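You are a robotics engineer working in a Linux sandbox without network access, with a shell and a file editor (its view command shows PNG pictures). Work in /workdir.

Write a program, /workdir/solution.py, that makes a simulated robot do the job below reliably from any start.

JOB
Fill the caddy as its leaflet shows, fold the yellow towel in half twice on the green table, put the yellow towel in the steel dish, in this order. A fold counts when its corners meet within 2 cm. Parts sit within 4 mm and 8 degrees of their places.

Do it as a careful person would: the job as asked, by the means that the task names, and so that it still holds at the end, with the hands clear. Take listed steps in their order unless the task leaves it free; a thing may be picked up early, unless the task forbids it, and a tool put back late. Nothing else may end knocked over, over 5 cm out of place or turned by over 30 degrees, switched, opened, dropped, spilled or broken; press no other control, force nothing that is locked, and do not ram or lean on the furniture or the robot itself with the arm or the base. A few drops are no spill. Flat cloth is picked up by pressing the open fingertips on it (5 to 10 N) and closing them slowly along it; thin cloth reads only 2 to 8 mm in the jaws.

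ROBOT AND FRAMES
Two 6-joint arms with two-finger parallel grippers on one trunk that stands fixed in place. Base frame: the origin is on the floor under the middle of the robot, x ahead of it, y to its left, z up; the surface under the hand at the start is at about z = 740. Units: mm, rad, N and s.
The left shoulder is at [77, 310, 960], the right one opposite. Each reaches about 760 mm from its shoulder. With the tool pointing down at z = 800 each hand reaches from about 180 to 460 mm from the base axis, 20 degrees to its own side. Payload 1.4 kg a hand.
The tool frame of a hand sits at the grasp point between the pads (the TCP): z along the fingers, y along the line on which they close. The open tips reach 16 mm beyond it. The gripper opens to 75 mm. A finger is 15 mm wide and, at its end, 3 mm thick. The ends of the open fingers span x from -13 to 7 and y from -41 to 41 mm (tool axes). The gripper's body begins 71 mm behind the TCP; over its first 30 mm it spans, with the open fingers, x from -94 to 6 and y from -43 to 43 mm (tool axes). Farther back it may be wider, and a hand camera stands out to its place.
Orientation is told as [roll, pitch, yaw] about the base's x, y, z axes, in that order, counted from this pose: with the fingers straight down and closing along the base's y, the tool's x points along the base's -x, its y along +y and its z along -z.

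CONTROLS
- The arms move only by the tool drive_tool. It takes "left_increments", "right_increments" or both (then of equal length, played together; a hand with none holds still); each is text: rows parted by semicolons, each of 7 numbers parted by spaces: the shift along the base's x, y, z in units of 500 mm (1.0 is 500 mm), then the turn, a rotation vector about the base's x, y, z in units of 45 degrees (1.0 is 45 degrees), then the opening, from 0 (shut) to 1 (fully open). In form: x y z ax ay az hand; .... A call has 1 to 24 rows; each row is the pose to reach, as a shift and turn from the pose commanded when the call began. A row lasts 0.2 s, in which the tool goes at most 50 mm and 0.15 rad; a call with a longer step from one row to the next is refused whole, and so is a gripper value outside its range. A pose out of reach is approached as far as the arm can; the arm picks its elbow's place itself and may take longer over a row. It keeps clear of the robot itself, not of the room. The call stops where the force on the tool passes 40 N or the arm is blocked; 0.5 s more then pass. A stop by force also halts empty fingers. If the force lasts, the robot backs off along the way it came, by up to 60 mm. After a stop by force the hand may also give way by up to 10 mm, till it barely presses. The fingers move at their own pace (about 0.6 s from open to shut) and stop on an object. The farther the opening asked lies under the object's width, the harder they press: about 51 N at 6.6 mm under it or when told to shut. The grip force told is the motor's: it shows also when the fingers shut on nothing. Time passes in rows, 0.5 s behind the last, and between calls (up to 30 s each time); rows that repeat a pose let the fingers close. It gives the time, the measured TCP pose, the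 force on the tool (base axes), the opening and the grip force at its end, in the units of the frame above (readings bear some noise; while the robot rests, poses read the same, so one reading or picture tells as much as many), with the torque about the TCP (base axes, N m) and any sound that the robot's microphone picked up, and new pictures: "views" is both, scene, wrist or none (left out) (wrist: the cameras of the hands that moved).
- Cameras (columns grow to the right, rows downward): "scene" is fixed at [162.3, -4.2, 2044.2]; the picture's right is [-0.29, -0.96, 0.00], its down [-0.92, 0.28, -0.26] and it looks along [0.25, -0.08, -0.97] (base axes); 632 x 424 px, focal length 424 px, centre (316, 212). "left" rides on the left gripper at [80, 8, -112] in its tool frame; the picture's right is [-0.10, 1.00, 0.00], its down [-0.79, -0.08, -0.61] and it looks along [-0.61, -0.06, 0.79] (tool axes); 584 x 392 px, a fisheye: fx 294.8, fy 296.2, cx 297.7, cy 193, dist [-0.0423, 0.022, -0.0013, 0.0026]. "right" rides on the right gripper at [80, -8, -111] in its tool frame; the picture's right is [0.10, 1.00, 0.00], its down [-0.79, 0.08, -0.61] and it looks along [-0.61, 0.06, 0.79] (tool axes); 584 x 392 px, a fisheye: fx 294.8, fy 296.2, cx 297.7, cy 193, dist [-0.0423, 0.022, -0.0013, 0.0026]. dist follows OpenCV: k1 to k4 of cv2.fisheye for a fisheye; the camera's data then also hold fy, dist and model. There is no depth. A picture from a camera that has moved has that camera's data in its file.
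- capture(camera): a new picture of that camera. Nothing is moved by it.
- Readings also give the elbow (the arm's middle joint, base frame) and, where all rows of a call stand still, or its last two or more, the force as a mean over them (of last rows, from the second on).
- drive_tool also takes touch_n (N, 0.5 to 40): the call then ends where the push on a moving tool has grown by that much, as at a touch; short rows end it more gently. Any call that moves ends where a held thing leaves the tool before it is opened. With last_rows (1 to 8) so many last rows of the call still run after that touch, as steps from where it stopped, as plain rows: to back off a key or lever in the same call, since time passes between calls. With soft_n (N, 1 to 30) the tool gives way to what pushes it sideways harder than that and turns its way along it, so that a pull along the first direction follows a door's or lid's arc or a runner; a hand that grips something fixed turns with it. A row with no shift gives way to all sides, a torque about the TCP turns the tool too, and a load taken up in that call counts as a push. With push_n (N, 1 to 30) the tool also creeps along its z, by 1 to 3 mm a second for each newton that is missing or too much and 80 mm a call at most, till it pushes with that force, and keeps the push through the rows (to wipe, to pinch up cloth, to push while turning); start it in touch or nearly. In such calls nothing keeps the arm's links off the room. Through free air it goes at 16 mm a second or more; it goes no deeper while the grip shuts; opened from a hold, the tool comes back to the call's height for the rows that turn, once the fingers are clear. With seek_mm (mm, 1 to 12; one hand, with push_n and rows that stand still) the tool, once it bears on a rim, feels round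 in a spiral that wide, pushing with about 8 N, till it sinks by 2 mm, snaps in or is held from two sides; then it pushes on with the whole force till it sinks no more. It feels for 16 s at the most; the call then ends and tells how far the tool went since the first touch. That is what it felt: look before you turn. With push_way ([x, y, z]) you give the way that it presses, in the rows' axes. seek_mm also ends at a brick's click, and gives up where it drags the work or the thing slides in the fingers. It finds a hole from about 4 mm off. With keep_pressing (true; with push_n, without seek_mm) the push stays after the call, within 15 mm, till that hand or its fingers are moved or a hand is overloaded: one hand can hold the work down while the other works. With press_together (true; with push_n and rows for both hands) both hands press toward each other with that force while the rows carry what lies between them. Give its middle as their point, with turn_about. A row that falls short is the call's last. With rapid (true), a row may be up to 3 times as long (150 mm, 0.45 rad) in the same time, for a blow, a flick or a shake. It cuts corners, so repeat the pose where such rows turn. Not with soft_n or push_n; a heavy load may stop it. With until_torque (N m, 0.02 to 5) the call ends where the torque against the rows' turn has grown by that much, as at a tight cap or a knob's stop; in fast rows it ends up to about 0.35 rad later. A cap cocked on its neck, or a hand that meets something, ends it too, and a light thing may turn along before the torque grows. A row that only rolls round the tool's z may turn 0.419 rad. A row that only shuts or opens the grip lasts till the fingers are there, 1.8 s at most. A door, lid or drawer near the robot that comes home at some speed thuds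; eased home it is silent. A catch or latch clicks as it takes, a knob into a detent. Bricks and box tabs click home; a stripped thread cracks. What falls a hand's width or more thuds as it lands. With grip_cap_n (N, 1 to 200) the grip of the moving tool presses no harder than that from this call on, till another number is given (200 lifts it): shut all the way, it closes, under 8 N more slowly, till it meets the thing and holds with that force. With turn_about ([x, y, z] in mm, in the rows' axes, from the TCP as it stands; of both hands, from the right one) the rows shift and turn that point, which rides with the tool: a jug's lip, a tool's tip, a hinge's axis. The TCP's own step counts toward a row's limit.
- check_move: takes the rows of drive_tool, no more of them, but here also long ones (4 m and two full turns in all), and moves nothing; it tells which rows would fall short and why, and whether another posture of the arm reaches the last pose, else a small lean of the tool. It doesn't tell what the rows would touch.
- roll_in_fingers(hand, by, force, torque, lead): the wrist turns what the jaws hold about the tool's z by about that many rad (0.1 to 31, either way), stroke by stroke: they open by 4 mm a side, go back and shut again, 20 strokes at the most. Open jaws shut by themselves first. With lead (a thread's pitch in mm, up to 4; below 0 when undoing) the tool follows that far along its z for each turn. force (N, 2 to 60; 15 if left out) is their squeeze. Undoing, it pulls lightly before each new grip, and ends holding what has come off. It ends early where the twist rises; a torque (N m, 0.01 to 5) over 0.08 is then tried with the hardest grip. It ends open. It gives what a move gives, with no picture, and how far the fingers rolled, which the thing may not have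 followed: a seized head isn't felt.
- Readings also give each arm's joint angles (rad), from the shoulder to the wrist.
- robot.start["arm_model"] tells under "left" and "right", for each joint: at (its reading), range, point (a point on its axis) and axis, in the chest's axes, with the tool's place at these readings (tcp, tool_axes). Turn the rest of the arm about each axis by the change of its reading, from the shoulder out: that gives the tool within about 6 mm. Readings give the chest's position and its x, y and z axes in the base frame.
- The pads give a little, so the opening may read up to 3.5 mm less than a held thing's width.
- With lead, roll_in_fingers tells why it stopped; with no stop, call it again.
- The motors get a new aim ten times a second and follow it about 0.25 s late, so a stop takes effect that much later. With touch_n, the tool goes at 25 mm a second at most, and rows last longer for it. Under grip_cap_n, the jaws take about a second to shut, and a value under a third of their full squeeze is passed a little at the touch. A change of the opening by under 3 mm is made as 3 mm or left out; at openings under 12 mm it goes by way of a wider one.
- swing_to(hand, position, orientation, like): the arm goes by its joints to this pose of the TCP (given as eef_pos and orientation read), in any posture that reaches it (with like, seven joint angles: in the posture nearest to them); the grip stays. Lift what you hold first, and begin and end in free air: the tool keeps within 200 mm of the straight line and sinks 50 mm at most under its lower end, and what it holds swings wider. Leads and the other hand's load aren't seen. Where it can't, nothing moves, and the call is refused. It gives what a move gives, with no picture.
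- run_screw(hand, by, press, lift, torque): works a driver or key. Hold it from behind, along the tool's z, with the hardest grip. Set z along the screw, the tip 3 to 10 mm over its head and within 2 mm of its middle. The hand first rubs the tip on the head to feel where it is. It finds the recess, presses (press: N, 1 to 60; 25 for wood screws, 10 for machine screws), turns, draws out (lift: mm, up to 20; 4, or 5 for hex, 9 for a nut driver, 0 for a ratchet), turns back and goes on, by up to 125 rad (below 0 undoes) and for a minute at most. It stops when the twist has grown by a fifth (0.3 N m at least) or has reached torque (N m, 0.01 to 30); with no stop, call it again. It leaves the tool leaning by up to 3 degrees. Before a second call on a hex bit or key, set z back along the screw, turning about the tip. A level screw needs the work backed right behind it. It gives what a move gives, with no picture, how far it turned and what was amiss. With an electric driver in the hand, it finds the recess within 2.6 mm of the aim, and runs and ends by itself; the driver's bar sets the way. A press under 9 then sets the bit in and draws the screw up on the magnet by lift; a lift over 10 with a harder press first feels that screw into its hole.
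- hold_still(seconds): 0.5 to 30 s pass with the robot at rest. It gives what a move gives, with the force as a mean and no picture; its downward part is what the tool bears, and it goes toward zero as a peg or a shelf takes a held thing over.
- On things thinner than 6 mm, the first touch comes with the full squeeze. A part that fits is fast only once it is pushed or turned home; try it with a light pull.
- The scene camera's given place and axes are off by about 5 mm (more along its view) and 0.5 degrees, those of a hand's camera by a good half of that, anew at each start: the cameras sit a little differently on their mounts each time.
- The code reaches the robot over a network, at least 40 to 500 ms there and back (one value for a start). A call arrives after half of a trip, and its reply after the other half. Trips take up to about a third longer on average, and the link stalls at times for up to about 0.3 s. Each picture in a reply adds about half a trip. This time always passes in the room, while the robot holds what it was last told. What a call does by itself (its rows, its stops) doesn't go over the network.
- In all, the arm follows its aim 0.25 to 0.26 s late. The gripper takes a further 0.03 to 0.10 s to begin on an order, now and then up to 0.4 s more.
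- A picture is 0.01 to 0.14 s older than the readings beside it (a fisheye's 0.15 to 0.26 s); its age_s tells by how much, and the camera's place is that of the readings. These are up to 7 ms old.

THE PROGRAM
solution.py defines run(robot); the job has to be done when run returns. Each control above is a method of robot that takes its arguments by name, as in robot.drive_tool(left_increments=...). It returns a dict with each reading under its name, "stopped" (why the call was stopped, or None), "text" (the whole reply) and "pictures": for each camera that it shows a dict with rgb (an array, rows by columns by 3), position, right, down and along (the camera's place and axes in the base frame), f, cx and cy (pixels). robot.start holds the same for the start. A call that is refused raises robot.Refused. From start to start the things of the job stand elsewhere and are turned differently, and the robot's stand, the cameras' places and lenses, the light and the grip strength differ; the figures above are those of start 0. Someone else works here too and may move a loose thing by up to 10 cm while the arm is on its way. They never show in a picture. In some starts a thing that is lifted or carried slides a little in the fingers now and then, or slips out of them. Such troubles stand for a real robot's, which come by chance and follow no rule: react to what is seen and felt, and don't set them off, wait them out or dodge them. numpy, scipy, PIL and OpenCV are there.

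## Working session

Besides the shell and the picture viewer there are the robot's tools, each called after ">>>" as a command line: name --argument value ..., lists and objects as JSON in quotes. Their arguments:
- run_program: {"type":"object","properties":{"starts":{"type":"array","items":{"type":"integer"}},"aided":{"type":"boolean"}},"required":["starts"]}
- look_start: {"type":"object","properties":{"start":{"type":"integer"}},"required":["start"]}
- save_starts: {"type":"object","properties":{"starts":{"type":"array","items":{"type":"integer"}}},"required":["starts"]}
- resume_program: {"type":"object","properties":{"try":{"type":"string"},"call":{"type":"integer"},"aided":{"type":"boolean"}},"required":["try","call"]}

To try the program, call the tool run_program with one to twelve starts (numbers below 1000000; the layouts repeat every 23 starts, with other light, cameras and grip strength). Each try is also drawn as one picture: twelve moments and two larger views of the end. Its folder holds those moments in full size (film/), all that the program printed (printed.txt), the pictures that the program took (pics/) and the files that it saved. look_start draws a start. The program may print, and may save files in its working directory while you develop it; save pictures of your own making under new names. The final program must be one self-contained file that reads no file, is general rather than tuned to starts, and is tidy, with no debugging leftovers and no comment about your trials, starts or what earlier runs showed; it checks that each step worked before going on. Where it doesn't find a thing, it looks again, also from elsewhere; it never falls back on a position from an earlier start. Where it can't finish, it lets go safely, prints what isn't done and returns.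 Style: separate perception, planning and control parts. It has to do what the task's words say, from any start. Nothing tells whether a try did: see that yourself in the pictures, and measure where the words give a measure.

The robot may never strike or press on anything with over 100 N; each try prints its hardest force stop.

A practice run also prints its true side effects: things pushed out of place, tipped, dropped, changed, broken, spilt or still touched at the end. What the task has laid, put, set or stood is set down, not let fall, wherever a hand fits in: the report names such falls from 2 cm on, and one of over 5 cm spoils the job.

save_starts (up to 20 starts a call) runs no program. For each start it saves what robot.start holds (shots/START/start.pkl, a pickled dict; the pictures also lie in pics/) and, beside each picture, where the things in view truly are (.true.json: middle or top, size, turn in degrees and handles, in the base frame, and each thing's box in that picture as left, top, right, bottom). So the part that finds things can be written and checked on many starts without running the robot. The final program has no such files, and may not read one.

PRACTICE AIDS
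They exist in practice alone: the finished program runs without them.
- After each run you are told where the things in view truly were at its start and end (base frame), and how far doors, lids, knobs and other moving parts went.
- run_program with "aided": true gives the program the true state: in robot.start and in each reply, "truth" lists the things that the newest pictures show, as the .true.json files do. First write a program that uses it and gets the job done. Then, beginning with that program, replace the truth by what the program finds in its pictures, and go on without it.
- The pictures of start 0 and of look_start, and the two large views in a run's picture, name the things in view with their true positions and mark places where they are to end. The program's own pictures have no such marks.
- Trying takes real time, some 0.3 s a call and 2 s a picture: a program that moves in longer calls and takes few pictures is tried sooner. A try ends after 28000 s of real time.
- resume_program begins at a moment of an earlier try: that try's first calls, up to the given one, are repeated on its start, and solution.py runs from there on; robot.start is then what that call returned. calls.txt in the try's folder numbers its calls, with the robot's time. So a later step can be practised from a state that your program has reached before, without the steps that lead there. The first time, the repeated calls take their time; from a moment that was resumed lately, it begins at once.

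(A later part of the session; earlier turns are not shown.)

```bash
cd /workdir; cat src/e_cloth.py
```

```text
from e_transfer import *  # build: drop

# ======================================================================================
# Planning: pinching, dragging and folding cloth
# ======================================================================================
SIGHT_DISTANCE = 90.0
OUTWARD = {"left": 1.0, "right": -1.0}
INWARD_HEM = {"left": "ahead", "right": "behind"}
# Dragged by a corner, the bulk of the cloth follows this far behind, with the short hem at this angle to it.
TRAIL, TRAIL_ANGLE = 200.0, 0.6


def polyline(points, spacing):
    """Points along the straight lines through these, at most `spacing` apart, without the first one."""
    return np.vstack([np.linspace(start, end, 2 + int(np.linalg.norm(end - start) / spacing))[1:]
                      for start, end in zip(points[:-1], points[1:])])


def trail(path, bulk, length=TRAIL):
    """Where the bulk of the cloth is while it is drawn along the path."""
    places = []
    for point in path:
        bulk = point + (bulk - point) * min(1.0, length / (np.linalg.norm(bulk - point) + 1e-6))
        places.append(bulk)
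    return np.array(places)


def first_found(choices):
    return next((choice for choice in choices if choice is not None), None)


class Grasp:
    """A way to pinch so many layers: the fingers' opening and push, and how far the outer tip stands beyond the edge.

    If it does, it stands on the table and turns the edge up; else both tips gather a ridge.
    """

    def __init__(self, layers, opening, out, force, inset=None):
        self.layers, self.opening, self.out, self.force = layers, opening, out, force
        inner = LAYER * layers * 0.55
        self.height, self.cant = (inner / 2, math.asin(inner / opening)) if out > 0.0 else (1.0 + LAYER * (layers - 1), 0.0)
        self.inset = inset or 8.0 + 8.0 * layers
        self.least = 2.6 * layers - 1.4


# By layers, in the order in which they are tried.
BY_EDGE = {1: [Grasp(1, 40.0, 10.0, 7.0), Grasp(1, 48.0, 10.0, 8.0), Grasp(1, 52.0, 12.0, 10.0)],
           2: [Grasp(2, 48.0, 10.0, 11.0, 42.0), Grasp(2, 52.0, 12.0, 12.0, 42.0), Grasp(2, 58.0, 12.0, 13.0, 42.0)]}
BY_SPINE = [Grasp(3, opening, 8.0, force, TWICE_FOLDED[0] / 2) for opening, force in ((52.0, 10.0), (56.0, 12.0), (60.0, 14.0))]
FROM_TOP = [Grasp(1, 40.0, -8.0, 6.0), Grasp(1, 48.0, -8.0, 7.0), Grasp(1, 56.0, -8.0, 8.0)]
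WELL_INSIDE = [Grasp(1, 40.0, -20.0, 6.0, 32.0), Grasp(1, 50.0, -20.0, 7.5, 32.0)]
# By the layers that are to stay below: the upper one of two, or the upper two of four.
UPPER_HALF = {1: [Grasp(1, opening, -12.0, force, 28.0) for opening, force in ((40.0, 5.0), (36.0, 3.0), (44.0, 6.5))],
              2: [Grasp(2, opening, -12.0, force, 70.0) for opening, force in ((44.0, 6.0), (50.0, 8.0))]}
# A ridge of a single layer reads no more than this, and an edge no more than that.
SINGLE_RIDGE, SINGLE_EDGE = 7.2, 5.0


def grasp_lists(corner):
    """The series of grasps by which the corner may be taken, the best first."""
    if corner.under:
        return [UPPER_HALF[corner.under]]
    return [BY_EDGE[1][:1] + FROM_TOP] * int(corner.flaw < FLAT_FLAW) + [FROM_TOP, WELL_INSIDE]


class Pinch:
    """Two fingertips that close across a corner's hem "ahead" or "behind", by the first of these grasps.

    The hand looks along that hem (sense 1) or back (sense -1), turned by `toe` and with its tips tilted by `tilt`.
    """

    def __init__(self, side, corner, hem, grasps, sense=1.0, tilt=0.0, toe=0.0, rim=CLOTH_Z):
        self.side, self.corner, self.hem, self.grasps, self.grasp = side, corner, hem, grasps, grasps[0]
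        self.sense, self.tilt, self.toe, self.rim, self.opening = sense, tilt, toe, rim, grasps[0].opening
        along, beside = (corner.ahead, corner.behind) if hem == "ahead" else (corner.behind, corner.ahead)
        inward, depth = unit(beside - (beside @ along) * along), self.opening - self.grasp.out
        self.yaw, self.across = bearing(sense * along) + toe, rot_z(toe) @ inward
        self.cant = self.grasp.cant * np.sign(np.cross(heading(self.yaw), inward)[2])
        slant = np.clip((beside @ along) / max(beside @ inward, 0.1), 0.0, 0.5)
        self.exact, self.within = self.grasp.out > 0.0 and corner.flaw < 1.8, ["dish"] * (corner.under > 1)
        self.inset = self.grasp.inset + depth * slant + self.opening / 2 * abs(math.sin(toe))
        self.point = at_height(corner.point + self.inset * along + (depth - self.opening / 2) * inward,
                               TABLE_Z + self.grasp.height + LAYER * corner.under)

    def anew(self, corner, grasps, more_tilt=0.0):
        return Pinch(self.side, corner, self.hem, grasps, self.sense, self.tilt + more_tilt, self.toe, self.rim)


def hem_pinch(side, corner):
    """One of the two pinches that hold a hem: the hands face each other, tilted and toed out to make room."""
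    tilt, toe = (0.15, 0.0) if side == "left" else (0.3, -0.3)
    return Pinch(side, corner, INWARD_HEM[side], BY_EDGE[1] + FROM_TOP[:2], 1.0, tilt, toe)


class Scoop:
    """A leaning hand that shuts on an edge of the cloth, from below and above. The frame's x runs inward from the edge."""

    OPENING, CANT = 52.0, 0.6
    START = np.array([OPENING / 2 * math.cos(CANT), 0.0, 3.0 + (OPENING / 2 + 2.5) * math.sin(CANT)])
    END = np.array([OPENING * math.cos(CANT) - 4.0, 0.0, 8.0])

    def __init__(self, planner, side, edge, yaw):
        self.side, self.edge, self.yaw, self.slide = side, edge, yaw, edge.R @ (self.END - self.START)
        self.cant = self.CANT * np.sign(np.cross(heading(yaw), edge.R[:, 0])[2])
        pose = planner.hand_at(side, edge.to_world(self.START), yaw, cant=self.cant, most=0.4)
        self.pose = pose if planner.free(side, pose, self.OPENING) else None


# The held hem's way, as (ahead, height) from the line on which the corners are to meet: the towel hangs free,
# its lower half is draped on the table, and the hem comes back over it.
HANG, DRAPE, OVER = (-30.0, 400.0), ((15.0, 365.0), (112.0, 273.0), (243.0, 135.0)), ((177.0, 119.0), (115.0, 92.0))
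# So much of the cloth falls beyond the fingers that let go of a hem.
STUB = 17.0
# In the second fold the inner layer gains this much on the outer one. The hem is laid askew in the first to allow for half of it.
INNER_GAIN = 26.5
SKEW = Pose((0.0, -7.5, 0.0), rot_z(10.0 / TOWEL_LENGTH))


class Page:
    """The second fold: the left side of the once folded towel is turned over onto its right side, like a page.

    The right hand has that side by the hems and the left one farther on. They lean apart to make room, and past
    the top the left one lets go. Stops are (across, height, the right hand's cant) from the corner that stays.
    """

    HOLDS = {"right": 46.0, "left": 165.0}
    RISING, FALLING = ((232.0, 75.0, 0.3), (175.0, 128.0, 0.3)), ((120.0, 120.0, 0.45), (80.0, 92.0, 0.7))
    LAYING = ((40.0, 52.0, 0.9), (23.0, 24.0, 0.9))

    def __init__(self, planner, folded):
        self.planner, self.base = planner, Pose(at_height(folded.corner(-1, -1).point, TABLE_Z), folded.frame.R)
        self.pinch = Pinch("right", folded.corner(-1, 1), "behind", BY_EDGE[2], rim=CLOTH_Z + LAYER / 2)
        edge = self.base @ Pose((self.HOLDS["left"], folded.size[1] + 5.0, 0.0), rot_z(-math.pi / 2))
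        self.scoop = Scoop(planner, "left", edge, bearing(self.base.R[:, 0]))

    def at(self, side, across, height, cant):
        point = self.base.to_world((self.HOLDS[side], across, height))
        pose = self.planner.hand_at(side, point, bearing(self.base.R[:, 0]), cant=cant, most=0.4)
        return pose if self.planner.free(side, pose, 36.0) else None

    def both(self, across, height, cant):
        """The two hands at a stop, or None."""
        for more in np.arange(0.0, 0.5, 0.05):
            hands = {"right": self.at("right", across, height, cant + more / 2),
                     "left": self.at("left", across, height, -Scoop.CANT - more)}
            if None not in hands.values() and self.planner.apart(hands, 36.0 if height < 100.0 > across else 5.0):
                return hands
        return None

    def is_feasible(self):
        return bool(self.scoop.pose and self.planner.pinch_hand(self.pinch) and all(self.at("right", *stop) for stop in self.LAYING)
                    and all(self.both(*stop) for stop in self.FALLING + self.RISING))

    def result(self):
        return Rectangle(self.base @ Pose((*TWICE_FOLDED / 2, CLOTH_Z - TABLE_Z), np.eye(3)), TWICE_FOLDED)


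class Drag:
    """A corner's way over the table, as the poses of the hand that has pinched it.

    With `partner`, the hand keeps its hold, and the hem's other corner is expected there.
    """

    def __init__(self, pinch, way, cost=0.0, partner=None):
        self.pinch, self.way, self.cost, self.partner = pinch, way, cost, partner
        self.point = pinch.point


# The twice folded towel is drawn by its spine, which is held this far from the opposite side (its tail) and this high.
# It can go straight ahead and turn about its tail, or more exactly about a pivot behind that.
# The hand leans back so that the lowest layer bears the pull, else the uppermost would creep forward.
# The spine passes the dish's rim through these stops (ahead, height, lean).
SLIDE_ARM, SLIDE_PIVOT, SLIDE_HEIGHT, SLIDE_LEAN, STACK_HEIGHT = 116.0, 155.0, 22.0, 0.65, 19.0
ENTRY = ((-45.0, 45.0, 0.75), (5.0, 64.0, 0.9), (45.0, 58.0, 0.95), (70.0, 42.0, 0.95), (95.0, 26.0, 0.9), (128.0, 18.0, 0.8),
         (160.0, 16.0, 0.7))


def tail_of(folded):
    """The frame on the table at the middle of the twice folded towel's open side, with x toward its spine."""
    return Pose(at_height(folded.frame.to_world((0.0, -folded.size[1] / 2, 0.0)), TABLE_Z), folded.frame.R @ rot_z(math.pi / 2))


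def with_tail(tail):
    return Rectangle(tail @ Pose((TWICE_FOLDED[1] / 2, 0.0, CLOTH_Z - TABLE_Z), rot_z(-math.pi / 2)), TWICE_FOLDED)


class Slide:
    """The twice folded towel's way, as the poses of the hand that has its spine; it may end short of the dish."""

    def __init__(self, grip, way, result, complete):
        self.grip, self.way, self.result, self.complete = grip, way, result, complete


class Haul:
    """The heap's way over the table, as the first and last pose of the hand that has its middle."""

    def __init__(self, side, first, last):
        self.side, self.first, self.last, self.point = side, first, last, first.p


class Stance:
    """How a hand that has taken a corner roughly is to stand while the towel hangs, in the terms of a hem's pinch."""

    def __init__(self, inset, toe):
        self.inset, self.toe, self.tilt, self.opening, self.exact = inset, toe, 0.0, 0.0, False


class Pair:
    """Two corners that the hands take at once to lay the towel out: the pinch and the stance of each hand."""

    def __init__(self, pinches, stances):
        self.pinches, self.stances = pinches, stances
        self.point = np.mean([pinch.point for pinch in pinches.values()], axis=0)


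class ClothPlanner:
    """Chooses where the towel is spread and folded, and the hands' poses on it."""

    def __init__(self, space):
        self.space, self.scene = space, space.scene

    def caddy_berth(self):
        """The least y of the caddy's middle that leaves room for the towel."""
        return min(270.0, self.scene.calibration.table.p[1] + TABLE_HALF[1] - CADDY_HALF[0] - 30.0)

    def front(self):
        """The place before the robot, between the caddy and the dish, at which the towel is spread."""
        calibration, dish = self.scene.calibration, self.scene.things["dish"].pose
        dish_edge = dish.p[1] + np.abs(dish.R[1, :2]) @ DISH_HALF[:2]
        y = max(min(-50.0, calibration.caddy.p[1] - CADDY_HALF[0] - 200.0), dish_edge + 220.0)
        return np.array([max(350.0, calibration.table.p[0] - TABLE_HALF[0] + 110.0), y, CLOTH_Z])

    def room(self, points, *but):
        """The distance of each point on the table from its edges and from the things on it."""
        gaps = [thing.distance(points + 5.0 * UP) for name, thing in self.scene.things.items()
                if name not in ("towel", *but) and name not in self.scene.seated]
        return np.min(gaps if "table" in but else [*gaps, self.scene.calibration.inside_table(points)], axis=0)

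    def room_for(self, cloth, *but):
        return self.room(polyline([corner.point for corner in cloth.corners() * 2][:5], 40.0), *but).min()

    def hand_at(self, side, point, yaw, tilt=0.0, rise=0.0, lean=False, most=0.85, cant=0.0):
        """The hand with its fingertips at the point, tilted as much more as it takes to reach there and `rise` higher.

        Without `lean` it tilts about the line on which the fingers close, so that both tips stay level.
        None if `most` is not enough.
        """
        azimuth = self.space.kinematics[side].azimuth(point)
        for more in np.arange(0.0, most + 0.01, 0.05):
            axes = (rot(-more * heading(azimuth + math.pi / 2)) @ hand_axes(yaw, tilt, cant) if lean
                    else hand_axes(yaw, tilt + more * np.sign(math.cos(yaw - azimuth)), cant))
            pose = tip_pose(point, axes)
            if self.space.reaches(side, pose, 0.12) and self.space.reaches(side, pose.shifted(rise * UP), 0.08):
                return pose
        return None

    def free(self, side, pose, opening, *ignore):
        return pose is not None and self.space.clearance(side, pose, opening, ignore=("towel", "arm", *ignore)) > 6.0

    def pinch_hand(self, pinch):
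        """The hand's pose for the pinch, or None."""
        pose = self.hand_at(pinch.side, pinch.point, pinch.yaw, pinch.tilt, 45.0, most=max(0.7 - pinch.tilt, 0.0), cant=pinch.cant)
        return pose if self.free(pinch.side, pose, pinch.opening, *pinch.within) else None

    def pinches(self, side, corner, tilts=(0.0,)):
        """The pinches by which the hand can take the corner, each with the hand's pose."""
        for hem, sense, tilt in itertools.product(("ahead", "behind"), (1.0, -1.0), tilts):
            options = (Pinch(side, corner, hem, grasps, sense, tilt) for grasps in grasp_lists(corner))
            yield from itertools.islice(((pinch, pose) for pinch in options if (pose := self.pinch_hand(pinch))), 1)

    def beside(self, pinch):
        """The pinch, tilted as much more as it takes to keep clear of the other hand, and the hand's pose for it; or None."""
        for more in np.arange(0.0, 0.26, 0.05):
            tilted = pinch.anew(pinch.corner, pinch.grasps, more)
            pose = self.pinch_hand(tilted)
            if pose and self.space.clearance(pinch.side, pose, pinch.opening, ignore=("towel", *pinch.within)) > 5.0:
                return tilted, pose
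        return None

    def sighting(self, side, pose, opening):
        """A pose a little way back from this one, from which the hand's camera shows what the fingers will touch; or None."""
        sign = np.sign(wrap(self.space.kinematics[side].azimuth(pose.p) - bearing(-pose.R[:, 0])))
        for turn, far in itertools.product((0.0, 0.15, 0.3, -0.15), (SIGHT_DISTANCE, 0.75 * SIGHT_DISTANCE)):
< truncated lines 284-399 >
...askew) + 40.0 * corner.flaw
            cost += 0.0 if flat else max(160.0 - travel, 0.0) + 50.0 * abs(turn - 0.85)
            cost += 0.5 * max(90.0 - self.room(bulk).min(), 0.0) + 0.3 * max(40.0 - self.room(path).min(), 0.0)
            cost += max(90.0 - self.room(point[None])[0], 0.0) + max(330.0 - point[0], 0.0)
            cost += 0.4 * max(np.linalg.norm((point - self.space.kinematics[other(side)].base)[:2]) - 480.0, 0.0)
            if abs(askew) < 0.8 and self.room(path, "dish").min() > 30.0 and (flat or travel > 90.0 and turn > 0.5):
                square = [-back, rot_z(sign * math.pi / 2) @ back][::int(-sign)]
                yield cost, path, bulk - path, Corner(point, *square, 0.0)

    def tug(self, towel, hem):
        """The drag by which one hand, holding on, brings the hem's other corner flat to the other hand; or None."""
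        sides = [side for side in hem.flat if self.pinch_hand(hem_pinch(side, getattr(hem, side)))]
        choices = sorted(((*tug, side) for side in sides for tug in self.tugs(towel, hem, side)), key=lambda tug: tug[0])
        for cost, path, inwards, partner, side in choices[:25]:
            second = self.pinch_hand(hem_pinch(other(side), partner)) if cost < 200.0 else None
            drag = second and self.drag_by(hem_pinch(side, getattr(hem, side)), path, inwards, False)
            if drag and self.apart({side: drag.way[-1], other(side): second}, 48.0):
                return Drag(drag.pinch, drag.way, cost, partner.point)
        return None

    def rough_holds(self, side, corner, line, inset=20.0):
        """The hand's ways to hold the corner at its end of a line from right to left, as (cost, pose, pinch, stance)."""
        holds = []
        for pinch, pose in self.pinches(side, corner, (0.0, 0.3)):
            turn = OUTWARD[side] * wrap(pinch.yaw - bearing(line) + math.pi / 2)
            kept = np.clip(turn, -0.8, 0.6)
            cost = tilt_of(pose) + 0.4 * abs(turn - kept) - 0.01 * pinch.grasp.out
            holds.append((cost, pose, pinch, Stance(inset, OUTWARD[side] * (math.pi / 2 + kept))))
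        return sorted(holds, key=lambda hold: hold[0])

    def pair(self, corners, most_askew):
        """The best way for the hands to take these two corners at once; or None.

        Two of the cloth's own corners can be drawn a hem's length apart, and others only as far as they lie.
        """
        right, left = sorted(corners, key=lambda corner: corner.point[1])
        line, sure = left.point - right.point, max(left.doubt, right.doubt) < -0.5
        if np.linalg.norm(line) < (95.0 if sure else 150.0) or abs(bearing(line) - math.pi / 2) > most_askew:
            return None
        inset = 20.0 if sure else max(20.0, (TOWEL_WIDTH - np.linalg.norm(line)) / 2)
        inset += UPPER_HALF[1][0].inset - 16.0 if left.under else 0.0
        options = itertools.product(self.rough_holds("left", left, line, inset), self.rough_holds("right", right, line, inset))
        for both in sorted(options, key=lambda both: both[0][0] + both[1][0]):
            poses, pinches, stances = (dict(zip(SIDES, part)) for part in list(zip(*both))[1:])
            if self.apart(poses, 48.0) and self.flat_site(stances):
                return Pair(pinches, stances)
        return None

    def spreading_moves(self, towel, left_at, drags):
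        """Moves that bring a short hem nearer to being held at both ends, the most promising first; or None for each.

        The more `drags` there have been since the towel was last lifted, the sooner it is lifted again.
        """
        hems, tips, turns = towel.hems(left_at), towel.tips()[:4], np.arange(0.95, 1.6, 0.1)
        ends = [(hem.left, hem.right) for hem in hems if max(hem.left.flaw, hem.right.flaw) < BUNCHED_FLAW]
        yield from (self.tug(towel, hem) for hem in hems)
        yield from (self.pair(corners, 0.9 if drags < 2 else 1.4) for corners in ends)
        yield from (self.align(towel, hem) for hem in hems if drags < 4)
        for corner in tips[:1] if towel.is_heap() and drags < 2 else ():
            yield self.stretch(towel, corner, turns, 5.0)
            yield self.haul(towel)
            yield self.stretch(towel, corner, turns)
        guesses = [(a.doubt + b.doubt + max(np.linalg.norm(a.point - b.point) - 290.0, 0.0) / 100.0, self.pair, (a, b), 1.4)
                   for a, b in itertools.combinations(tips, 2)]
        for corner in tips:
            guesses += [(corner.doubt + drags + 0.8, self.stretch, towel, corner, turns),
                        (corner.doubt + drags + 1.2, self.align, towel, Hem(corner, corner, ["left"])),
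                        (corner.doubt + drags + 2.0, self.stretch, towel, corner, np.arange(-0.25, 2.1, 0.15))]
        for _, plan, *terms in sorted([*guesses, (3.0, self.haul, towel)], key=lambda guess: guess[0]):
            yield plan(*terms)

    # ---- Folding ----

    def hem_hands(self, pinches, line, span, ahead, height, lean=True):
        """The hands that hold a side of this span stretched, `ahead` of a line on the table and `height` above it; or None."""
        hands = {}
        for side, pinch in pinches.items():
            point = line.to_world((ahead, OUTWARD[side] * (span / 2 - pinch.inset - 1.5), height))
            yaw = bearing(-OUTWARD[side] * line.R[:, 1]) + pinch.toe
            hands[side] = self.hand_at(side, point, yaw, pinch.tilt, 0.0 if lean else 45.0, lean, 1.1)
            if not self.free(side, hands[side], 0.0 if lean else pinch.opening):
                return None
        return hands if self.apart(hands, 10.0) else None

    def site(self, pinches, length, place, stops, suits=bool, span=TOWEL_WIDTH):
        """The line near `place` (x, y, yaw) from which the held cloth is to lie ahead over this length; or None.

        The hands have to reach the stops there, and the cloth as it will lie has to suit what follows.
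        """
        steps = itertools.product((0.0, 20.0, -20.0, -40.0), np.arange(-120.0, 121.0, 20.0), (0.0, 0.1, -0.1, 0.2, -0.2))
        choices = []
        for step in steps:
            x, y, yaw = np.add(place, step)
            line = Pose((x, y, CLOTH_Z), rot_z(yaw))
            cloth = Rectangle(line.shifted(length / 2 * line.R[:, 0]), np.array([length, span]))
            room = self.room_for(cloth)
            if room > 15.0:
                choices.append((np.linalg.norm(np.multiply(step, (1.5, 1.0, 250.0))) - 2.0 * min(room, 50.0), line, cloth))
        for _, line, cloth in sorted(choices, key=lambda choice: choice[0]):
            if all(self.hem_hands(pinches, line, span, *stop) for stop in stops) and suits(cloth):
                return line
        return None

    def fold_site(self, pinches):
        """The line on the table at which the first fold's corners are to meet; or None."""
        def suits(folded, play):
            pages = [Page(self, Rectangle(folded.frame.shifted(shift), folded.size)) for shift in play]
            return all(page.is_feasible() for page in pages)

        stops = [HANG, *DRAPE, *OVER, (0.0, 2.0, False), (55.0, 2.0, False)]
        plays = ([(0.0, 0.0, 0.0), (30.0, 10.0, 0.0), (30.0, -10.0, 0.0), (-15.0, 0.0, 0.0)], [(0.0, 0.0, 0.0)])
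        return first_found(self.site(pinches, ONCE_FOLDED[0], (320.0, -70.0, 0.0), stops, lambda folded: suits(folded, play))
                           for play in plays)

    def flat_site(self, pinches, span=TOWEL_WIDTH):
        """Where the towel, held by a side of this span, can be laid out over as much of its length as has room; or None.

        Gives the line that it will lie from, the span, and the held side's way.
        """
        less = (TOWEL_LENGTH - TOWEL_WIDTH) * (span > TOWEL_LENGTH - 45.0)
        for length in TOWEL_LENGTH - np.arange(less, 161.0, 40.0):
            way = [(ahead, height - less) for ahead, height in DRAPE if ahead < length - 40.0]
            way += [(length - 25.0, 40.0), (length + 5.0, 10.0)]
            line = self.site(pinches, length, (330.0, -70.0, 0.0), (HANG, *way), span=span)
            if line is not None:
                return line, span, way
        return None

    def turning_back(self, folded, from_dish):
        """The drag that opens the second fold, and takes the towel before the robot if it is in the dish; or None."""
        for pinch, _ in self.pinches("right", folded.corner(-1, -1, 2)):
            end = self.front() + (70.0, 110.0, 0.0) if from_dish else pinch.point + 225.0 * folded.frame.R[:, 1]
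            way = [self.hand_at("right", at_height(pinch.point + share * (end - pinch.point), CLOTH_Z + height), pinch.yaw, lean=True)
                   for share, height in ((0.15, 70.0), (0.5, 115.0), (0.8, 70.0), (1.0, LAYER))]
            if pinch.hem == "ahead" and all(self.free("right", pose, pinch.opening) for pose in way):
                return Drag(pinch, way)
        return None

    # ---- Stowing ----

    def centring(self, folded):
        """The haul that slides the stack along the dish's floor to its middle; or None."""
        middle = self.scene.things["dish"].pose.p
        yaw = self.space.kinematics["right"].azimuth(middle)
        first, last = (self.hand_at("right", at_height(point, DISH_FLOOR + STACK_HEIGHT + LAYER / 2), yaw, rise=45.0)
                       for point in (folded.frame.p, middle))
        return first and last and Haul("right", first, last)

    def gate(self):
        """The frame on the table at the middle of the dish's left rim, with x across the dish."""
        dish = self.scene.things["dish"].pose
        across = rot_z(wrap(2 * bearing(dish.R[:, 0])) / 2 - math.pi / 2)
        return Pose(at_height(dish.p - DISH_HALF[1] * across[:, 0], TABLE_Z), across)

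    def tracks(self, folded):
        """Free ways for the twice folded towel to the dish's rim, as frames of its tail; the shortest first."""
        start, gate = tail_of(folded), self.gate()
        for forward, veer in [(0.0, 0.0), *itertools.product(np.arange(30.0, 211.0, 30.0), (0.0, 0.4, 0.8, 1.2))]:
            veered = start @ Pose(np.zeros(3), rot_z(veer))
            turning = veered @ Pose((forward, 0.0, 0.0), np.eye(3))
            goal = gate.to_world((max(gate.to_local(turning.p)[0] + 60.0, -folded.size[1] / 2), 0.0, 0.0))
            course = bearing(goal - turning.p)
            turns = np.linspace(0.0, wrap(course - bearing(veered.R[:, 0]) + 2.0) - 2.0, 4)
            stops = [start, veered, *(turning @ Pose(np.zeros(3), rot_z(turn)) for turn in turns), Pose(goal, rot_z(course))]
            track = [tail for before, after in zip(stops, stops[1:]) for tail in straight(before, after, 25.0, 0.2)]
            bound = [tail.R[:, 0] @ gate.R[:, 0] > 0.6 for tail in track]
            if all(self.room_for(with_tail(tail), "table", *["dish"] * int(inbound)) > 5.0
                   for tail, inbound in zip(track[2:], bound[2:])):
                yield [tail for tail, inbound in zip(track, bound)
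                       if not inbound or gate.to_local(tail.to_world((SLIDE_ARM, 0.0, 0.0)))[0] < ENTRY[0][0] - 10.0]

    def entry(self, folded, track):
        """The spine's stops over the rim, as (frame, lean); they swerve so that the trailing stack comes to lie straight."""
        gate, start, choices = self.gate(), tail_of(folded), []
        before = [tail.to_world((SLIDE_ARM, 0.0, 0.0)) for tail in (start, *track)]
        for swerve in np.arange(-45.0, 46.0, 7.5):
            places = [(ahead, swerve * (1.0 - ahead / ENTRY[-1][0]) ** 0.7, height) for ahead, height, _ in ENTRY]
            path = polyline(np.vstack([before, gate.to_world(np.multiply(places, (1.0, 1.0, 0.0)))]), 10.0)
            pivot = trail(path, before[0] - SLIDE_PIVOT * start.R[:, 0], SLIDE_PIVOT)[-1]
            choices.append((abs(gate.to_local(pivot)[1]) + 0.1 * abs(swerve), places))
        return [(gate @ Pose(place, np.eye(3)), stop[2]) for place, stop in zip(min(choices)[1], ENTRY)]

    def spine_hand(self, grip, stop, turn, cant):
        """The right hand that holds the spine at this stop, turned from the grip and with this forward cant; or None."""
        pose = first_found(self.hand_at("right", stop.p, grip.yaw + turn, lean=lean, most=most, cant=np.sign(grip.cant) * cant)
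                           for lean, most in ((False, 0.3), (True, 0.7), (False, 0.6)))
        return pose if self.free("right", pose, 12.0, "dish") else None

    def slide_by(self, grip, folded, track):
        """The slide by this grip along the track and into the dish, as far as the right hand can follow it."""
        def hand(stop, cant):
            return self.spine_hand(grip, stop, bearing(stop.R[:, 0]) - bearing(folded.frame.R[:, 1]), cant)

        tails = [tail_of(folded), *track]
        stops = [(tail @ Pose((SLIDE_ARM, 0.0, SLIDE_HEIGHT), np.eye(3)), SLIDE_LEAN) for tail in tails] + self.entry(folded, track)
        way = list(itertools.takewhile(bool, (hand(stop, abs(grip.cant) - back) for stop, back in stops)))
        for count in range(len(way), 0, -1):
            complete = count == len(stops)
            last = (complete or count <= len(tails)) and hand(stops[count - 1][0], BY_SPINE[0].cant)
            if last and (complete or tilt_of(last) < 0.35):
                inside = self.gate() @ Pose((DISH_HALF[1] - TWICE_FOLDED[1] / 2, 0.0, 0.0), np.eye(3))
                return Slide(grip, [*way[:count], last], with_tail(inside if complete else tails[count - 1]), complete)
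        return Slide(grip, [], folded, False)

    def spine_grips(self, folded, most_tilt):
        """The grips square across the spine's middle that the right hand can make: scoops, or else pinches."""
        edge = Pose(at_height(folded.frame.to_world((0.0, folded.size[1] / 2, 0.0)), TABLE_Z), folded.frame.R @ rot_z(-math.pi / 2))
        for sense in (1.0, -1.0):
            pinch = Pinch("right", folded.corner(1, 1), "ahead", BY_SPINE, sense)
            scoop, pose = Scoop(self, "right", edge, pinch.yaw), self.pinch_hand(pinch)
            if scoop.pose and self.sighting("right", scoop.pose, scoop.OPENING):
                yield scoop
            elif pose and tilt_of(pose) < most_tilt and self.sighting("right", pose, pinch.opening):
                yield pinch

    def stowing(self, folded, holds, most_tilt):
        """The first of at most so many slides that take the twice folded towel into the dish; or None."""
        grips = list(self.spine_grips(folded, most_tilt))
        for track in self.tracks(folded) if grips else ():
            slide = max((self.slide_by(grip, folded, track) for grip in grips), key=lambda slide: len(slide.way))
            ends = (Rectangle(slide.result.frame.shifted((play, 0.0, 0.0)), TWICE_FOLDED) for play in (18.0, 0.0))
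            if slide.complete or holds > 1 and len(slide.way) > 5 and all(self.stowing(end, holds - 1, most_tilt) for end in ends):
                return slide
        return None
```

```bash
cd /workdir; sed -n 283,400p src/e_cloth.py
```

```text
        for turn, far in itertools.product((0.0, 0.15, 0.3, -0.15), (SIGHT_DISTANCE, 0.75 * SIGHT_DISTANCE)):
            axes = rot_z(sign * turn) @ pose.R
            back = Pose(pose.p - far * axes[:, 2], axes)
            back = self.space.lifted(side, back, back.p[2])
            if back and np.linalg.norm(back.p - pose.p) < 1.3 * far and self.space.clearance(side, back, opening, ignore=("towel",)) > 3.0:
                return back
        return None

    def apart(self, hands, opening):
        return self.space.gap(*(self.space.balls(side, pose, opening) for side, pose in hands.items())) > 18.0

    # ---- Spreading ----

    def drag_way(self, pinch, path, turns, down):
        """The hand's poses that take the pinched corner along the path, turned by these angles, and maybe down; or None."""
        way, grasp = [], pinch.point + 10.0 * pinch.across - pinch.corner.point
        heights = np.where(self.scene.things["dish"].distance(path + 5.0 * UP) < 70.0, 60.0, 38.0)
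        for point, turn, height in zip(path, turns, heights):
            last = down and len(way) == len(path) - 1
            point = at_height(point + rot_z(turn) @ grasp, CLOTH_Z + (0.0 if last else height))
            level = self.hand_at(pinch.side, point, pinch.yaw + turn, rise=45.0, most=0.7) if last else None
            way.append(level or self.hand_at(pinch.side, point, pinch.yaw + turn, rise=45.0, lean=True, most=0.7))
            if not self.free(pinch.side, way[-1], pinch.opening):
                return None
        return way

    def drag_by(self, pinch, path, inwards, down=True):
        """The drag by this pinch along the path, with the cloth about toward `inwards` from the corner; or None."""
        turns = np.unwrap([0.0] + [bearing(inward) - bearing(pinch.corner.inward) for inward in inwards])[1:]
        shares = np.arange(1, len(path) + 1) / len(path)
        first = self.pinch_hand(pinch)
        for slack in (0.0, 0.3, -0.3, 0.6, -0.6, 0.9, -0.9) if first is not None else ():
            way = self.drag_way(pinch, path, turns * np.minimum(3.0 * shares, 1.0) + slack * shares, down)
            if way is not None:
                return Drag(pinch, way, abs(slack) + 2.0 * tilt_of(first) + tilt_of(way[-1]) + 3.0 * abs(way[-1].R[2, 1]))
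        return None

    def drag(self, sides, corner, hem, path, inwards):
        """The best drag of the corner along the path, or None. A pinch across `hem` leaves the cloth flatter."""
        drags = filter(None, (self.drag_by(pinch, path, inwards) for side in sides for pinch, _ in self.pinches(side, corner)))
        return min(drags, key=lambda drag: drag.cost + 0.7 * (drag.pinch.hem != hem) - 0.03 * drag.pinch.grasp.out, default=None)

    def stretch(self, towel, corner, turns, least_room=-100.0):
        """The best drag that draws the corner out of the heap, so that its short hem straightens; or None.

        The pull is turned by one of these angles from the way straight out, away from the side on which that hem lies.
        The hem's other corner is to have `least_room` where it comes out.
        """
        hem, sign = ("ahead", -1.0) if towel.straight_run(corner, -1.0) > TOWEL_WIDTH + 20.0 else ("behind", 1.0)
        away = unit(corner.point - towel.middle)
        anchor = corner.point - 160.0 * (rot_z(0.7 * sign) @ away)
        choices = []
        for turn, length in itertools.product(turns, (150.0, 175.0, 200.0, 220.0, 240.0)):
            end = corner.point + length * (rot_z(sign * turn) @ away)
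            span, back = np.linalg.norm(end - anchor), unit(anchor - end)
            room = self.room(np.linspace(end, end + min(span, TOWEL_WIDTH) * back, 12)).min()
            reach = min(np.linalg.norm((end - kinematics.base)[:2]) for kinematics in self.space.kinematics.values())
            merit = min(span, 365.0) + 1.5 * min(room, 45.0) - 25.0 * abs(turn - 1.25) - 0.4 * max(reach - 580.0, 0.0)
            mate = end + 250.0 * (rot_z(0.8 * sign) @ unit(towel.middle - end))
            if room > 5.0 and reach < 670.0 and span > 325.0 and self.room(mate[None])[0] > least_room:
                choices.append((merit - 0.02 * length, end, rot_z(-sign * math.pi / 4) @ back))
        for side, (_, end, inward) in itertools.product(SIDES[::-1], sorted(choices, key=lambda choice: -choice[0])[:10]):
            path = polyline([corner.point, end], 60.0)
            drag = self.drag([side], corner, hem, path, [inward] * len(path))
            if drag is not None:
                return drag
        return None

    def haul(self, towel):
        """The haul that brings the heap before the robot; or None."""
        goal = self.front() + (20.0, -20.0, 0.0)
        for side in SIDES[::-1] if np.linalg.norm(goal - towel.middle) > 40.0 else ():
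            yaw = self.space.kinematics[side].azimuth(towel.middle)
            first = self.hand_at(side, towel.middle + 4.0 * UP, yaw, rise=70.0)
            last = first and self.hand_at(side, goal + 4.0 * UP, yaw, tilt_of(first), 70.0)
            if self.free(side, first, FULL_OPENING) and self.free(side, last, FULL_OPENING):
                return Haul(side, first, last)
        return None

    def align(self, towel, hem):
        """The drag that should leave the hem before the robot, slanting so that its trailing corner can be tugged; or None."""
        front, gaps, choices = self.front(), Heap(towel).gaps, []
        ends = [end for end in SIDES if end in hem.flat or getattr(hem, end).doubt < 0.5]
        vias = Grid((280.0, front[1] - 360.0), (640.0, front[1] + 280.0), 70.0).points(CLOTH_Z).reshape(-1, 3)
        for end, ahead, out, via in itertools.product(ends, (60.0, 120.0), (130.0, 190.0), [None, *vias[self.room(vias) > 50.0]]):
            corner, goal = getattr(hem, end), front + (ahead, OUTWARD[end] * out, 0.0)
            path = polyline([corner.point, goal] if via is None else [corner.point, via, goal], 50.0)
            bulk = trail(path, towel.middle)
            spans = np.linalg.norm(bulk - path, axis=1)
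            back = rot_z(-OUTWARD[end] * TRAIL_ANGLE) @ unit(bulk[-1] - goal)
            askew, partner = wrap(bearing(OUTWARD[end] * back) + 1.35 + 0.55 * OUTWARD[end]), goal + TOWEL_WIDTH * back
            cost = 100.0 * abs(askew) + 1.5 * max(150.0 - spans.min(), 0.0) + TRAIL - spans[-1] + 1.5 * len(path)
            cost += max(120.0 - self.room(bulk[1:]).min(initial=120.0), 0.0) + 0.7 * max(front[0] - partner[0], 0.0)
            cost += 0.2 * max(path[:, 0].max() - 520.0, 0.0) + 3.0 * max(40.0 - self.room(path).min(), 0.0)
            cost += 0.15 * np.sum(np.maximum(30.0 - towel.grid.lookup(gaps, path[1:4], 30.0), 0.0))
            over_cloth = towel.grid.lookup(gaps, path - (bulk - towel.middle), 30.0).min() < -45.0
            if np.linalg.norm(bulk[-1] - towel.middle) > 25.0 and spans.min() > 70.0 and not over_cloth:
                choices.append((cost, corner, INWARD_HEM[end], path, bulk - path))
        return first_found(self.drag(SIDES, *choice[1:]) for choice in sorted(choices, key=lambda choice: choice[0])[:15])

    def tugs(self, towel, hem, side):
        """Pulls on the hem's corner at this side, as (cost, path, the bulk's path, the other corner thereafter).

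        A corner that trails over the table comes to lie flat, so a bunched one has to be drawn along some way.
        """
        corner, mate, sign = getattr(hem, side), getattr(hem, other(side)), OUTWARD[side]
        out, flat = unit(corner.point - mate.point), other(side) in hem.flat and mate.flaw < 1.0
        beside = sign * wrap(bearing(towel.middle - corner.point) - bearing(-out))
        pulls = list(itertools.product(np.arange(0.0, 1.66, 0.15), np.arange(80.0, 381.0, 30.0)))
        for turn, length in [(0.0, max(TOWEL_WIDTH - hem.span, 5.0))] * flat + pulls:
            path = polyline([corner.point, corner.point + length * (rot_z(-sign * turn) @ out)], 50.0)
            bulk = trail(path, towel.middle)
            angle = beside + (TRAIL_ANGLE - beside) * min(length / 250.0, 1.0)
            back = -out if length < 70.0 else rot_z(-sign * angle) @ unit(bulk[-1] - path[-1])
            point = path[-1] + (TOWEL_WIDTH - 12.0) * back
            travel, askew = np.linalg.norm(point - mate.point), wrap(bearing(sign * back) + 1.25)
            cost = 0.1 * length + 40.0 * abs(askew) + 40.0 * corner.flaw
            cost += 0.0 if flat else max(160.0 - travel, 0.0) + 50.0 * abs(turn - 0.85)
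```

```bash
cd /workdir; sed -n 1,330p src/i_towel.py
```

```text
from h_caddy import *  # build: drop

# ======================================================================================
# Control: taking and leaving cloth
# ======================================================================================


class Hold:
    """Cloth in a hand: the opening that gathered it, and toward which finger (1 or -1 along y) its edge lies."""

    def __init__(self, opening, edge, pinch=None):
        self.opening, self.edge, self.pinch = opening, edge, pinch


class ClothHands:
    """The ways in which the hands take cloth and leave it."""

    def __init__(self, operator):
        self.operator, self.rig, self.scene, self.space = operator, operator.rig, operator.scene, operator.space
        self.planner = ClothPlanner(self.space)
        self.holds = {}

    def map_towel(self, middle, size=150.0, cell=2.0, z=CLOTH_Z):
        """Look at the towel from above till all of its outline is well seen."""
        self.operator.park("left")
        towel = TowelMap(middle, 225.0 * cell, cell, z)
        points = Grid(np.subtract(middle[:2], size), np.add(middle[:2], size), size).points(z).reshape(-1, 3)
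        for _ in range(4):
            view = self.operator.view("right", points, (300.0, 360.0, 420.0), towel.eyes)
            towel.add(view, self.scene.hidden("towel", "dish"))
            if not towel.area:
                self.scene.lost.add("towel")
                raise Trouble("the towel is not where it was")
            points = towel.doubtful(0.12)[::3]
            if len(points) < 2:
                break
            points = points + 25.0 * line_of_sight(towel.middle, points)[0]
        self.scene.things["towel"] = Heap(towel)
        return towel

    def sight(self, side, point, reach, under=0, z=CLOTH_Z):
        """The corner near the point as the hand's own camera shows it now, in the arm's terms; or None."""
        view = self.operator.look(side)
        patch = TowelMap(point, 130.0, 1.0, z)
        patch.add(view, self.scene.hidden("towel"))
        seen = patch.corner_near(point, reach)
        return seen and (seen.uppermost(view, under) if under else seen).placed(view.slack)

    def sight_edge(self, side, frame):
        """The frame, shifted onto the cloth's edge as the hand's own camera shows it now, in the arm's terms."""
        view = self.operator.look(side)
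        patch = TowelMap(frame.p, 130.0, 1.0, CLOTH_Z + LAYER)
        patch.add(view, self.scene.hidden("towel"))
        edge = patch.edge_near(frame)
        note('edge', side, edge and edge.p - frame.p)
        if edge is None:
            raise Trouble("the towel's edge is not where it was")
        return view.slack @ edge

    def hover(self, side, pose, opening):
        """Bring the hand to where its camera shows the cloth that it is to touch at this pose."""
        self.operator.note_arms()
        above = self.planner.sighting(side, pose, opening)
        if above is None:
            raise Trouble(f"the {side} hand cannot get at the towel")
        self.operator.go(side, above, opening, ignore=("towel",))

    def press(self, poses, force):
        """Bring the fingertips down to these poses from just above, and press them on the cloth."""
        rig = self.rig
        above = {side: pose.shifted(8.0 * UP) for side, pose in poses.items()}
        rig.follow({side: [pose] for side, pose in above.items()}, step=25.0)
        rig.settle(above, 1.0, 2)
        rig.nudge({side: rig.arms[side].give(pose, -force * UP, pose.to_world(FINGER_TIP * UP)) - 8.0 * np.eye(6)[2]
                   for side, pose in poses.items()}, step=10.0, rest=2)

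    def wipe(self, openings, still):
        """Bring the fingers to these openings slowly; one (1 or -1 along y; 0 for neither) stays where it is."""
        arms = self.rig.arms
        changes = {side: opening - arms[side].width for side, opening in openings.items()}
        shares = np.linspace(0.0, 1.0, 2 + round(max(map(abs, changes.values())) / 7.0))[1:]
        shifts = {side: -still[side] * changes[side] / 2 * unit(at_height(self.rig.hand(side).R[:, 1], 0.0))
                  for side in openings}
        done = self.rig.drive({side: [arms[side].aim.shifted(share * shifts[side]) for share in shares] for side in openings},
                              {side: list(arms[side].width + shares * changes[side]) for side in openings})
        if not done:
            self.rig.grip(openings, 2)
        return shifts

    def gather(self, side, pose, hold, force, least, most=FULL_OPENING):
        """Shut the open fingertips on the cloth, toward the inner one, and lift it a little; tells whether they hold enough."""
        self.press({side: pose}, force)
        shift = self.wipe({side: 0.0}, {side: -0.9 * hold.edge})[side]
        self.rig.move(side, pose.shifted(0.6 * shift + 18.0 * UP), step=12.0)
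        self.holds[side] = hold
        note('pinch', side, hold.opening, force, 'tilt', tilt_of(pose) * 57, 'width', self.rig.arms[side].width)
        if not least <= self.rig.arms[side].width <= most:
            self.leave({side: pose.shifted(0.6 * shift)})
        return side in self.holds

    def aim_at(self, pinch, reach):
        """Look at the corner from close by, and give the pinch of it as it is seen and the hand's pose; or None.

        A pinch from the top needs no more than the map, if the corner does not show well from there.
        """
        self.operator.note_arms()
        rough = self.planner.beside(pinch)
        if rough is None:
            return None
        self.hover(pinch.side, rough[1], pinch.opening)
        seen = self.sight(pinch.side, pinch.corner.point, reach, pinch.corner.under, pinch.rim)
        note('sight', pinch.side, seen and (seen.point - pinch.corner.point, round(seen.flaw, 1)))
        exact = seen and seen.inward @ pinch.corner.inward > 0.8 and self.planner.beside(pinch.anew(seen, pinch.grasps))
        return exact or (rough if pinch.grasp.out < 0.0 else None)

    def take_corner(self, pinch, reach=35.0):
        """Pinch the corner, by one grasp after the other until the fingers hold the layers that they are to."""
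        side, grasps = pinch.side, pinch.grasps
        for k, grasp in enumerate(grasps):
            aim = self.aim_at(pinch.anew(pinch.corner, grasps[k:]), reach)
            if aim is not None:
                pinch, pose = aim
                hold = Hold(grasp.opening, -np.sign(pose.R[:, 1] @ pinch.across), pinch)
                if self.gather(side, pose, hold, grasp.force, grasp.least, SINGLE_RIDGE if pinch.corner.under == 1 else FULL_OPENING):
                    return
        raise Trouble(f"the {side} hand does not get hold of the towel's corner")

    def scoop(self, scoop):
        """Shut the leaning hand on the cloth's edge."""
        side, rig, shares = scoop.side, self.rig, np.linspace(0.0, 1.0, 9)[1:]
        for deeper in (0.0, 5.0):
            self.hover(side, scoop.pose, scoop.OPENING)
            pose = scoop.pose.shifted(self.sight_edge(side, scoop.edge).p - scoop.edge.p - 0.4 * deeper * UP)
            rig.move(side, pose.shifted(8.0 * (UP - scoop.edge.R[:, 0])), pose, step=20.0)
            rig.settle({side: pose}, 1.0, 2)
            slide = scoop.slide + deeper * scoop.edge.R[:, 0]
            if not rig.drive({side: [rig.arms[side].aim.shifted(share * slide) for share in shares]},
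                             {side: list(scoop.OPENING * (1.0 - shares))}):
                rig.grip({side: 0.0}, 2)
            note('scoop', side, rig.arms[side].width)
            if rig.arms[side].width > 1.0:
                self.holds[side] = Hold(scoop.OPENING, 0.0)
                return
            self.slip_off(side, -scoop.edge.R[:, 0])
        raise Trouble(f"the {side} hand does not get hold of the towel's edge")

    def slip_off(self, side, away):
        """Open the leaning hand in the air and draw it back from the cloth."""
        self.holds.pop(side, None)
        self.rig.grip({side: 36.0}, 3)
        hand = self.rig.hand(side)
        self.rig.move(side, hand.shifted(-40.0 * hand.R[:, 2]), hand.shifted(60.0 * (away - hand.R[:, 2])), step=25.0)

    def back_out(self, side, away):
        """Open the leaning hand over the cloth, keeping its lower finger up, and draw it out from under what it held."""
        arm, hand = self.rig.arms[side], self.rig.hand(side)
        upward = np.sign(hand.R[2, 1]) * hand.R[:, 1]
        steps = ((12.0, 0.0), (18.0, 0.0), (24.0, 0.0), (30.0, 3.0), (36.0, 10.0), (40.0, 22.0), (40.0, 38.0), (40.0, 55.0))
        self.holds.pop(side)
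        self.rig.drive({side: [arm.aim.shifted(max(width - 22.0, 0.0) / 2 * upward + back * (away + UP / 4)) for width, back in steps]},
                       {side: [width for width, _ in steps]})
        self.operator.rise(side, 70.0)

    def check_holds(self):
        if any(self.rig.arms[side].width < 1.0 for side in self.holds):
            raise Trouble("the towel has slipped out of the fingers")

    def lift_off(self, poses):
        self.rig.follow({side: [self.space.lifted(side, pose, pose.p[2] + rise) or pose for rise in (10.0, 45.0)]
                         for side, pose in poses.items()}, step=15.0)

    def leave(self, poses, force=3.0):
        """Set the held cloth down, and wipe what the fingers have gathered flat again toward its edge."""
        self.press(poses, force)
        holds = {side: self.holds.pop(side) for side in poses}
        shifts = self.wipe({side: min(hold.opening + 12.0, FULL_OPENING) for side, hold in holds.items()},
                           {side: -hold.edge for side, hold in holds.items()})
        self.lift_off({side: pose.shifted(shifts[side]) for side, pose in poses.items()})

    def let_go(self):
        """Lower whatever cloth the hands still hold onto the table, open them and go up."""
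        downs = {}
        for side in self.holds:
            hand = self.rig.hand(side)
            poses = (self.planner.hand_at(side, at_height(hand.p + shift, CLOTH_Z + 15.0), bearing(-hand.R[:, 0]), lean=True)
                     for shift in (0.3 * (hand.p[2] - CLOTH_Z - 40.0) * heading(0.0), np.zeros(3)))
            downs[side] = next((pose for pose in poses if self.planner.free(side, pose, 50.0)), hand)
        self.holds = {}
        if downs:
            self.rig.follow({side: [pose] for side, pose in downs.items()}, step=25.0)
            self.rig.grip({side: 50.0 for side in downs}, 3)
        for side in SIDES:
            if self.rig.hand(side).p[2] < TABLE_Z + 110.0:
                self.operator.rise(side, 60.0)

    def drag(self, drag):
        """Take a corner and draw it along; it is left at the end, unless the other hand is to take its partner."""
        side = drag.pinch.side
        self.operator.park(other(side))
        self.take_corner(drag.pinch)
        self.rig.move(side, *drag.way[:-1], drag.way[-1].shifted(12.0 * UP), step=28.0)
        self.check_holds()
        if drag.partner is None:
            self.leave({side: drag.way[-1]})

    def haul(self, haul):
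        """Take the heap by its middle and slide it along the table."""
        side = haul.side
        self.operator.park(other(side))
        self.hover(side, haul.first, 60.0)
        if not self.gather(side, haul.first, Hold(60.0, 0.0), 8.0, 1.0):
            raise Trouble(f"the {side} hand does not get hold of the towel")
        self.rig.move(side, haul.last.shifted(15.0 * UP), haul.last.shifted(6.0 * UP), step=22.0)
        self.holds.pop(side)
        self.rig.grip({side: 55.0}, 3)
        self.operator.rise(side, 70.0)


# ======================================================================================
# Control: spreading, folding and stowing the towel
# ======================================================================================
ROUNDS = 80
# After so many seconds with the towel, a fold is no longer opened to be made anew; and after so many it is given up.
PATIENCE, LIMIT = 1500.0, 2200.0
# The corners of a fold are to look no farther apart than this; a picture makes their gap a little wider than it is.
MEETING = 20.5


def line_between(corners):
    """The frame on the line from the "right" to the "left" corner, with y that way, and the hem's span along it."""
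    across = at_height(corners["left"] - corners["right"], 0.0)
    span = min(np.linalg.norm(across), TOWEL_WIDTH + 3.0)
    height = (corners["left"][2] + corners["right"][2]) / 2
    return Pose(at_height(corners["right"] + span / 2 * unit(across), height), rot_z(bearing(across) - math.pi / 2)), span


class TowelWork(ClothHands):
    """Spreads the towel, folds it twice and lays it in the dish."""

    def __init__(self, operator):
        super().__init__(operator)
        self.tried, self.left_at, self.drags = [], None, 0
        self.folds, self.yaw, self.slides, self.stowed = 0, 0.0, 0, False
        self.skew, self.refolds, self.setbacks = SKEW, 0, 0
        self.shifts, self.began = 0, 0.0

    def spread(self, towel):
        """Make one move toward holding a short hem in both hands; tells whether they now do."""
        for move in filter(None, self.planner.spreading_moves(towel, self.left_at, self.drags)):
            kind = (type(move), getattr(move, "partner", None) is None)
            if not any(kind == before and np.linalg.norm(move.point - point) < 15.0 for before, point in self.tried):
                break
        else:
            self.tried = []
            raise Trouble("no corner of the towel can be taken")
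        self.tried = self.tried[-3:] + [(kind, move.point)]
        self.log_move(move)
        if isinstance(move, Haul):
            self.haul(move)
        elif isinstance(move, Pair):
            self.take_pair(move)
        else:
            self.drags += 1
            self.drag(move)
            self.left_at = at_height(move.way[-1].to_world(TIP_REACH * UP), CLOTH_Z)
            if move.partner is not None:
                self.take_partner(other(move.pinch.side), move.partner)
        return len(self.holds) == 2

    def take_partner(self, side, expected):
        """Find the other end of the hem that one hand holds, and take it with this one; or else any likely corner."""
        held, patch = self.rig.hand(other(side)).p, TowelMap(expected, 260.0, 2.0)
        points = Grid(expected[:2] - 70.0, expected[:2] + 70.0, 70.0).points(CLOTH_Z).reshape(-1, 3)
        for _ in range(2):
            patch.add(self.operator.view(side, points, (260.0, 320.0, 380.0), patch.eyes), self.scene.hidden("towel", "dish"))
            partner = patch.hem_end(held, INWARD_HEM[side])
            self.log_map(patch, 'partner', expected, partner and (partner.point, round(partner.flaw, 1)))
            if partner is not None:
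                break
        self.operator.note_arms()
        if partner is not None and self.planner.beside(hem_pinch(side, partner)):
            return self.take_corner(hem_pinch(side, partner))
        for corner in [partner] if partner else [corner for corner in patch.corners() if corner.doubt < 0.0]:
            for _, _, pinch, stance in self.planner.rough_holds(side, corner, OUTWARD[side] * (corner.point - held)):
                if self.planner.beside(pinch):
                    self.take_corner(pinch)
                    self.holds[side].pinch = stance
                    return
        raise Trouble("the hem's other corner does not lie free")

    def take_pair(self, pair):
        self.operator.park("left")
        for side in SIDES[::-1]:
            self.take_corner(pair.pinches[side])
            self.holds[side].pinch = pair.stances[side]

    def pinches(self):
        return {side: self.holds[side].pinch for side in SIDES}

    def hem_hands(self, line, span, *stop):
        return self.planner.hem_hands(self.pinches(), line, span, *stop)

    def carry_hem(self, line, span, way, step=25.0, rest=1):
        """Carry the held side through these places (ahead, height), counted from a line on the table."""
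        self.carry([self.hem_hands(line, span, *stop) for stop in way], step, rest)

    def carry(self, stops, step, rest=1):
        if None in stops:
            raise Trouble("the hands cannot carry the towel there")
        if not self.rig.follow({side: [stop[side] for stop in stops] for side in SIDES}, step=step, rest=rest):
            raise Trouble("the hands were stopped with the towel")
        self.check_holds()

    def lift(self, site):
        """Lift the held hem off the table where it lies, and bring it over the site."""
        line = line_between({side: at_height(self.rig.hand(side).p, CLOTH_Z) for side in SIDES})[0]
        self.drags, self.left_at = 0, None
        for share in (0.3, 0.6, 1.0) if self.rig.hand("right").p[2] < TABLE_Z + 150.0 else ():
            stop = (0.0, 0.6 * share * TOWEL_LENGTH)
            if share == 1.0 or self.hem_hands(line.toward(site, share), TOWEL_WIDTH, *stop):
                self.carry_hem(line.toward(site, share), TOWEL_WIDTH, [stop], 30.0, 0)

    def draw_taut(self, site):
        """Draw the hands apart till the hanging towel holds them back; gives the span of its held side."""
        span = TOWEL_WIDTH
        for wanted in ((TOWEL_WIDTH + TOWEL_LENGTH) / 2, TOWEL_LENGTH):
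            hands = self.hem_hands(site, wanted, *HANG)
            if hands is None:
                break
            self.carry([hands], 14.0, 2)
```

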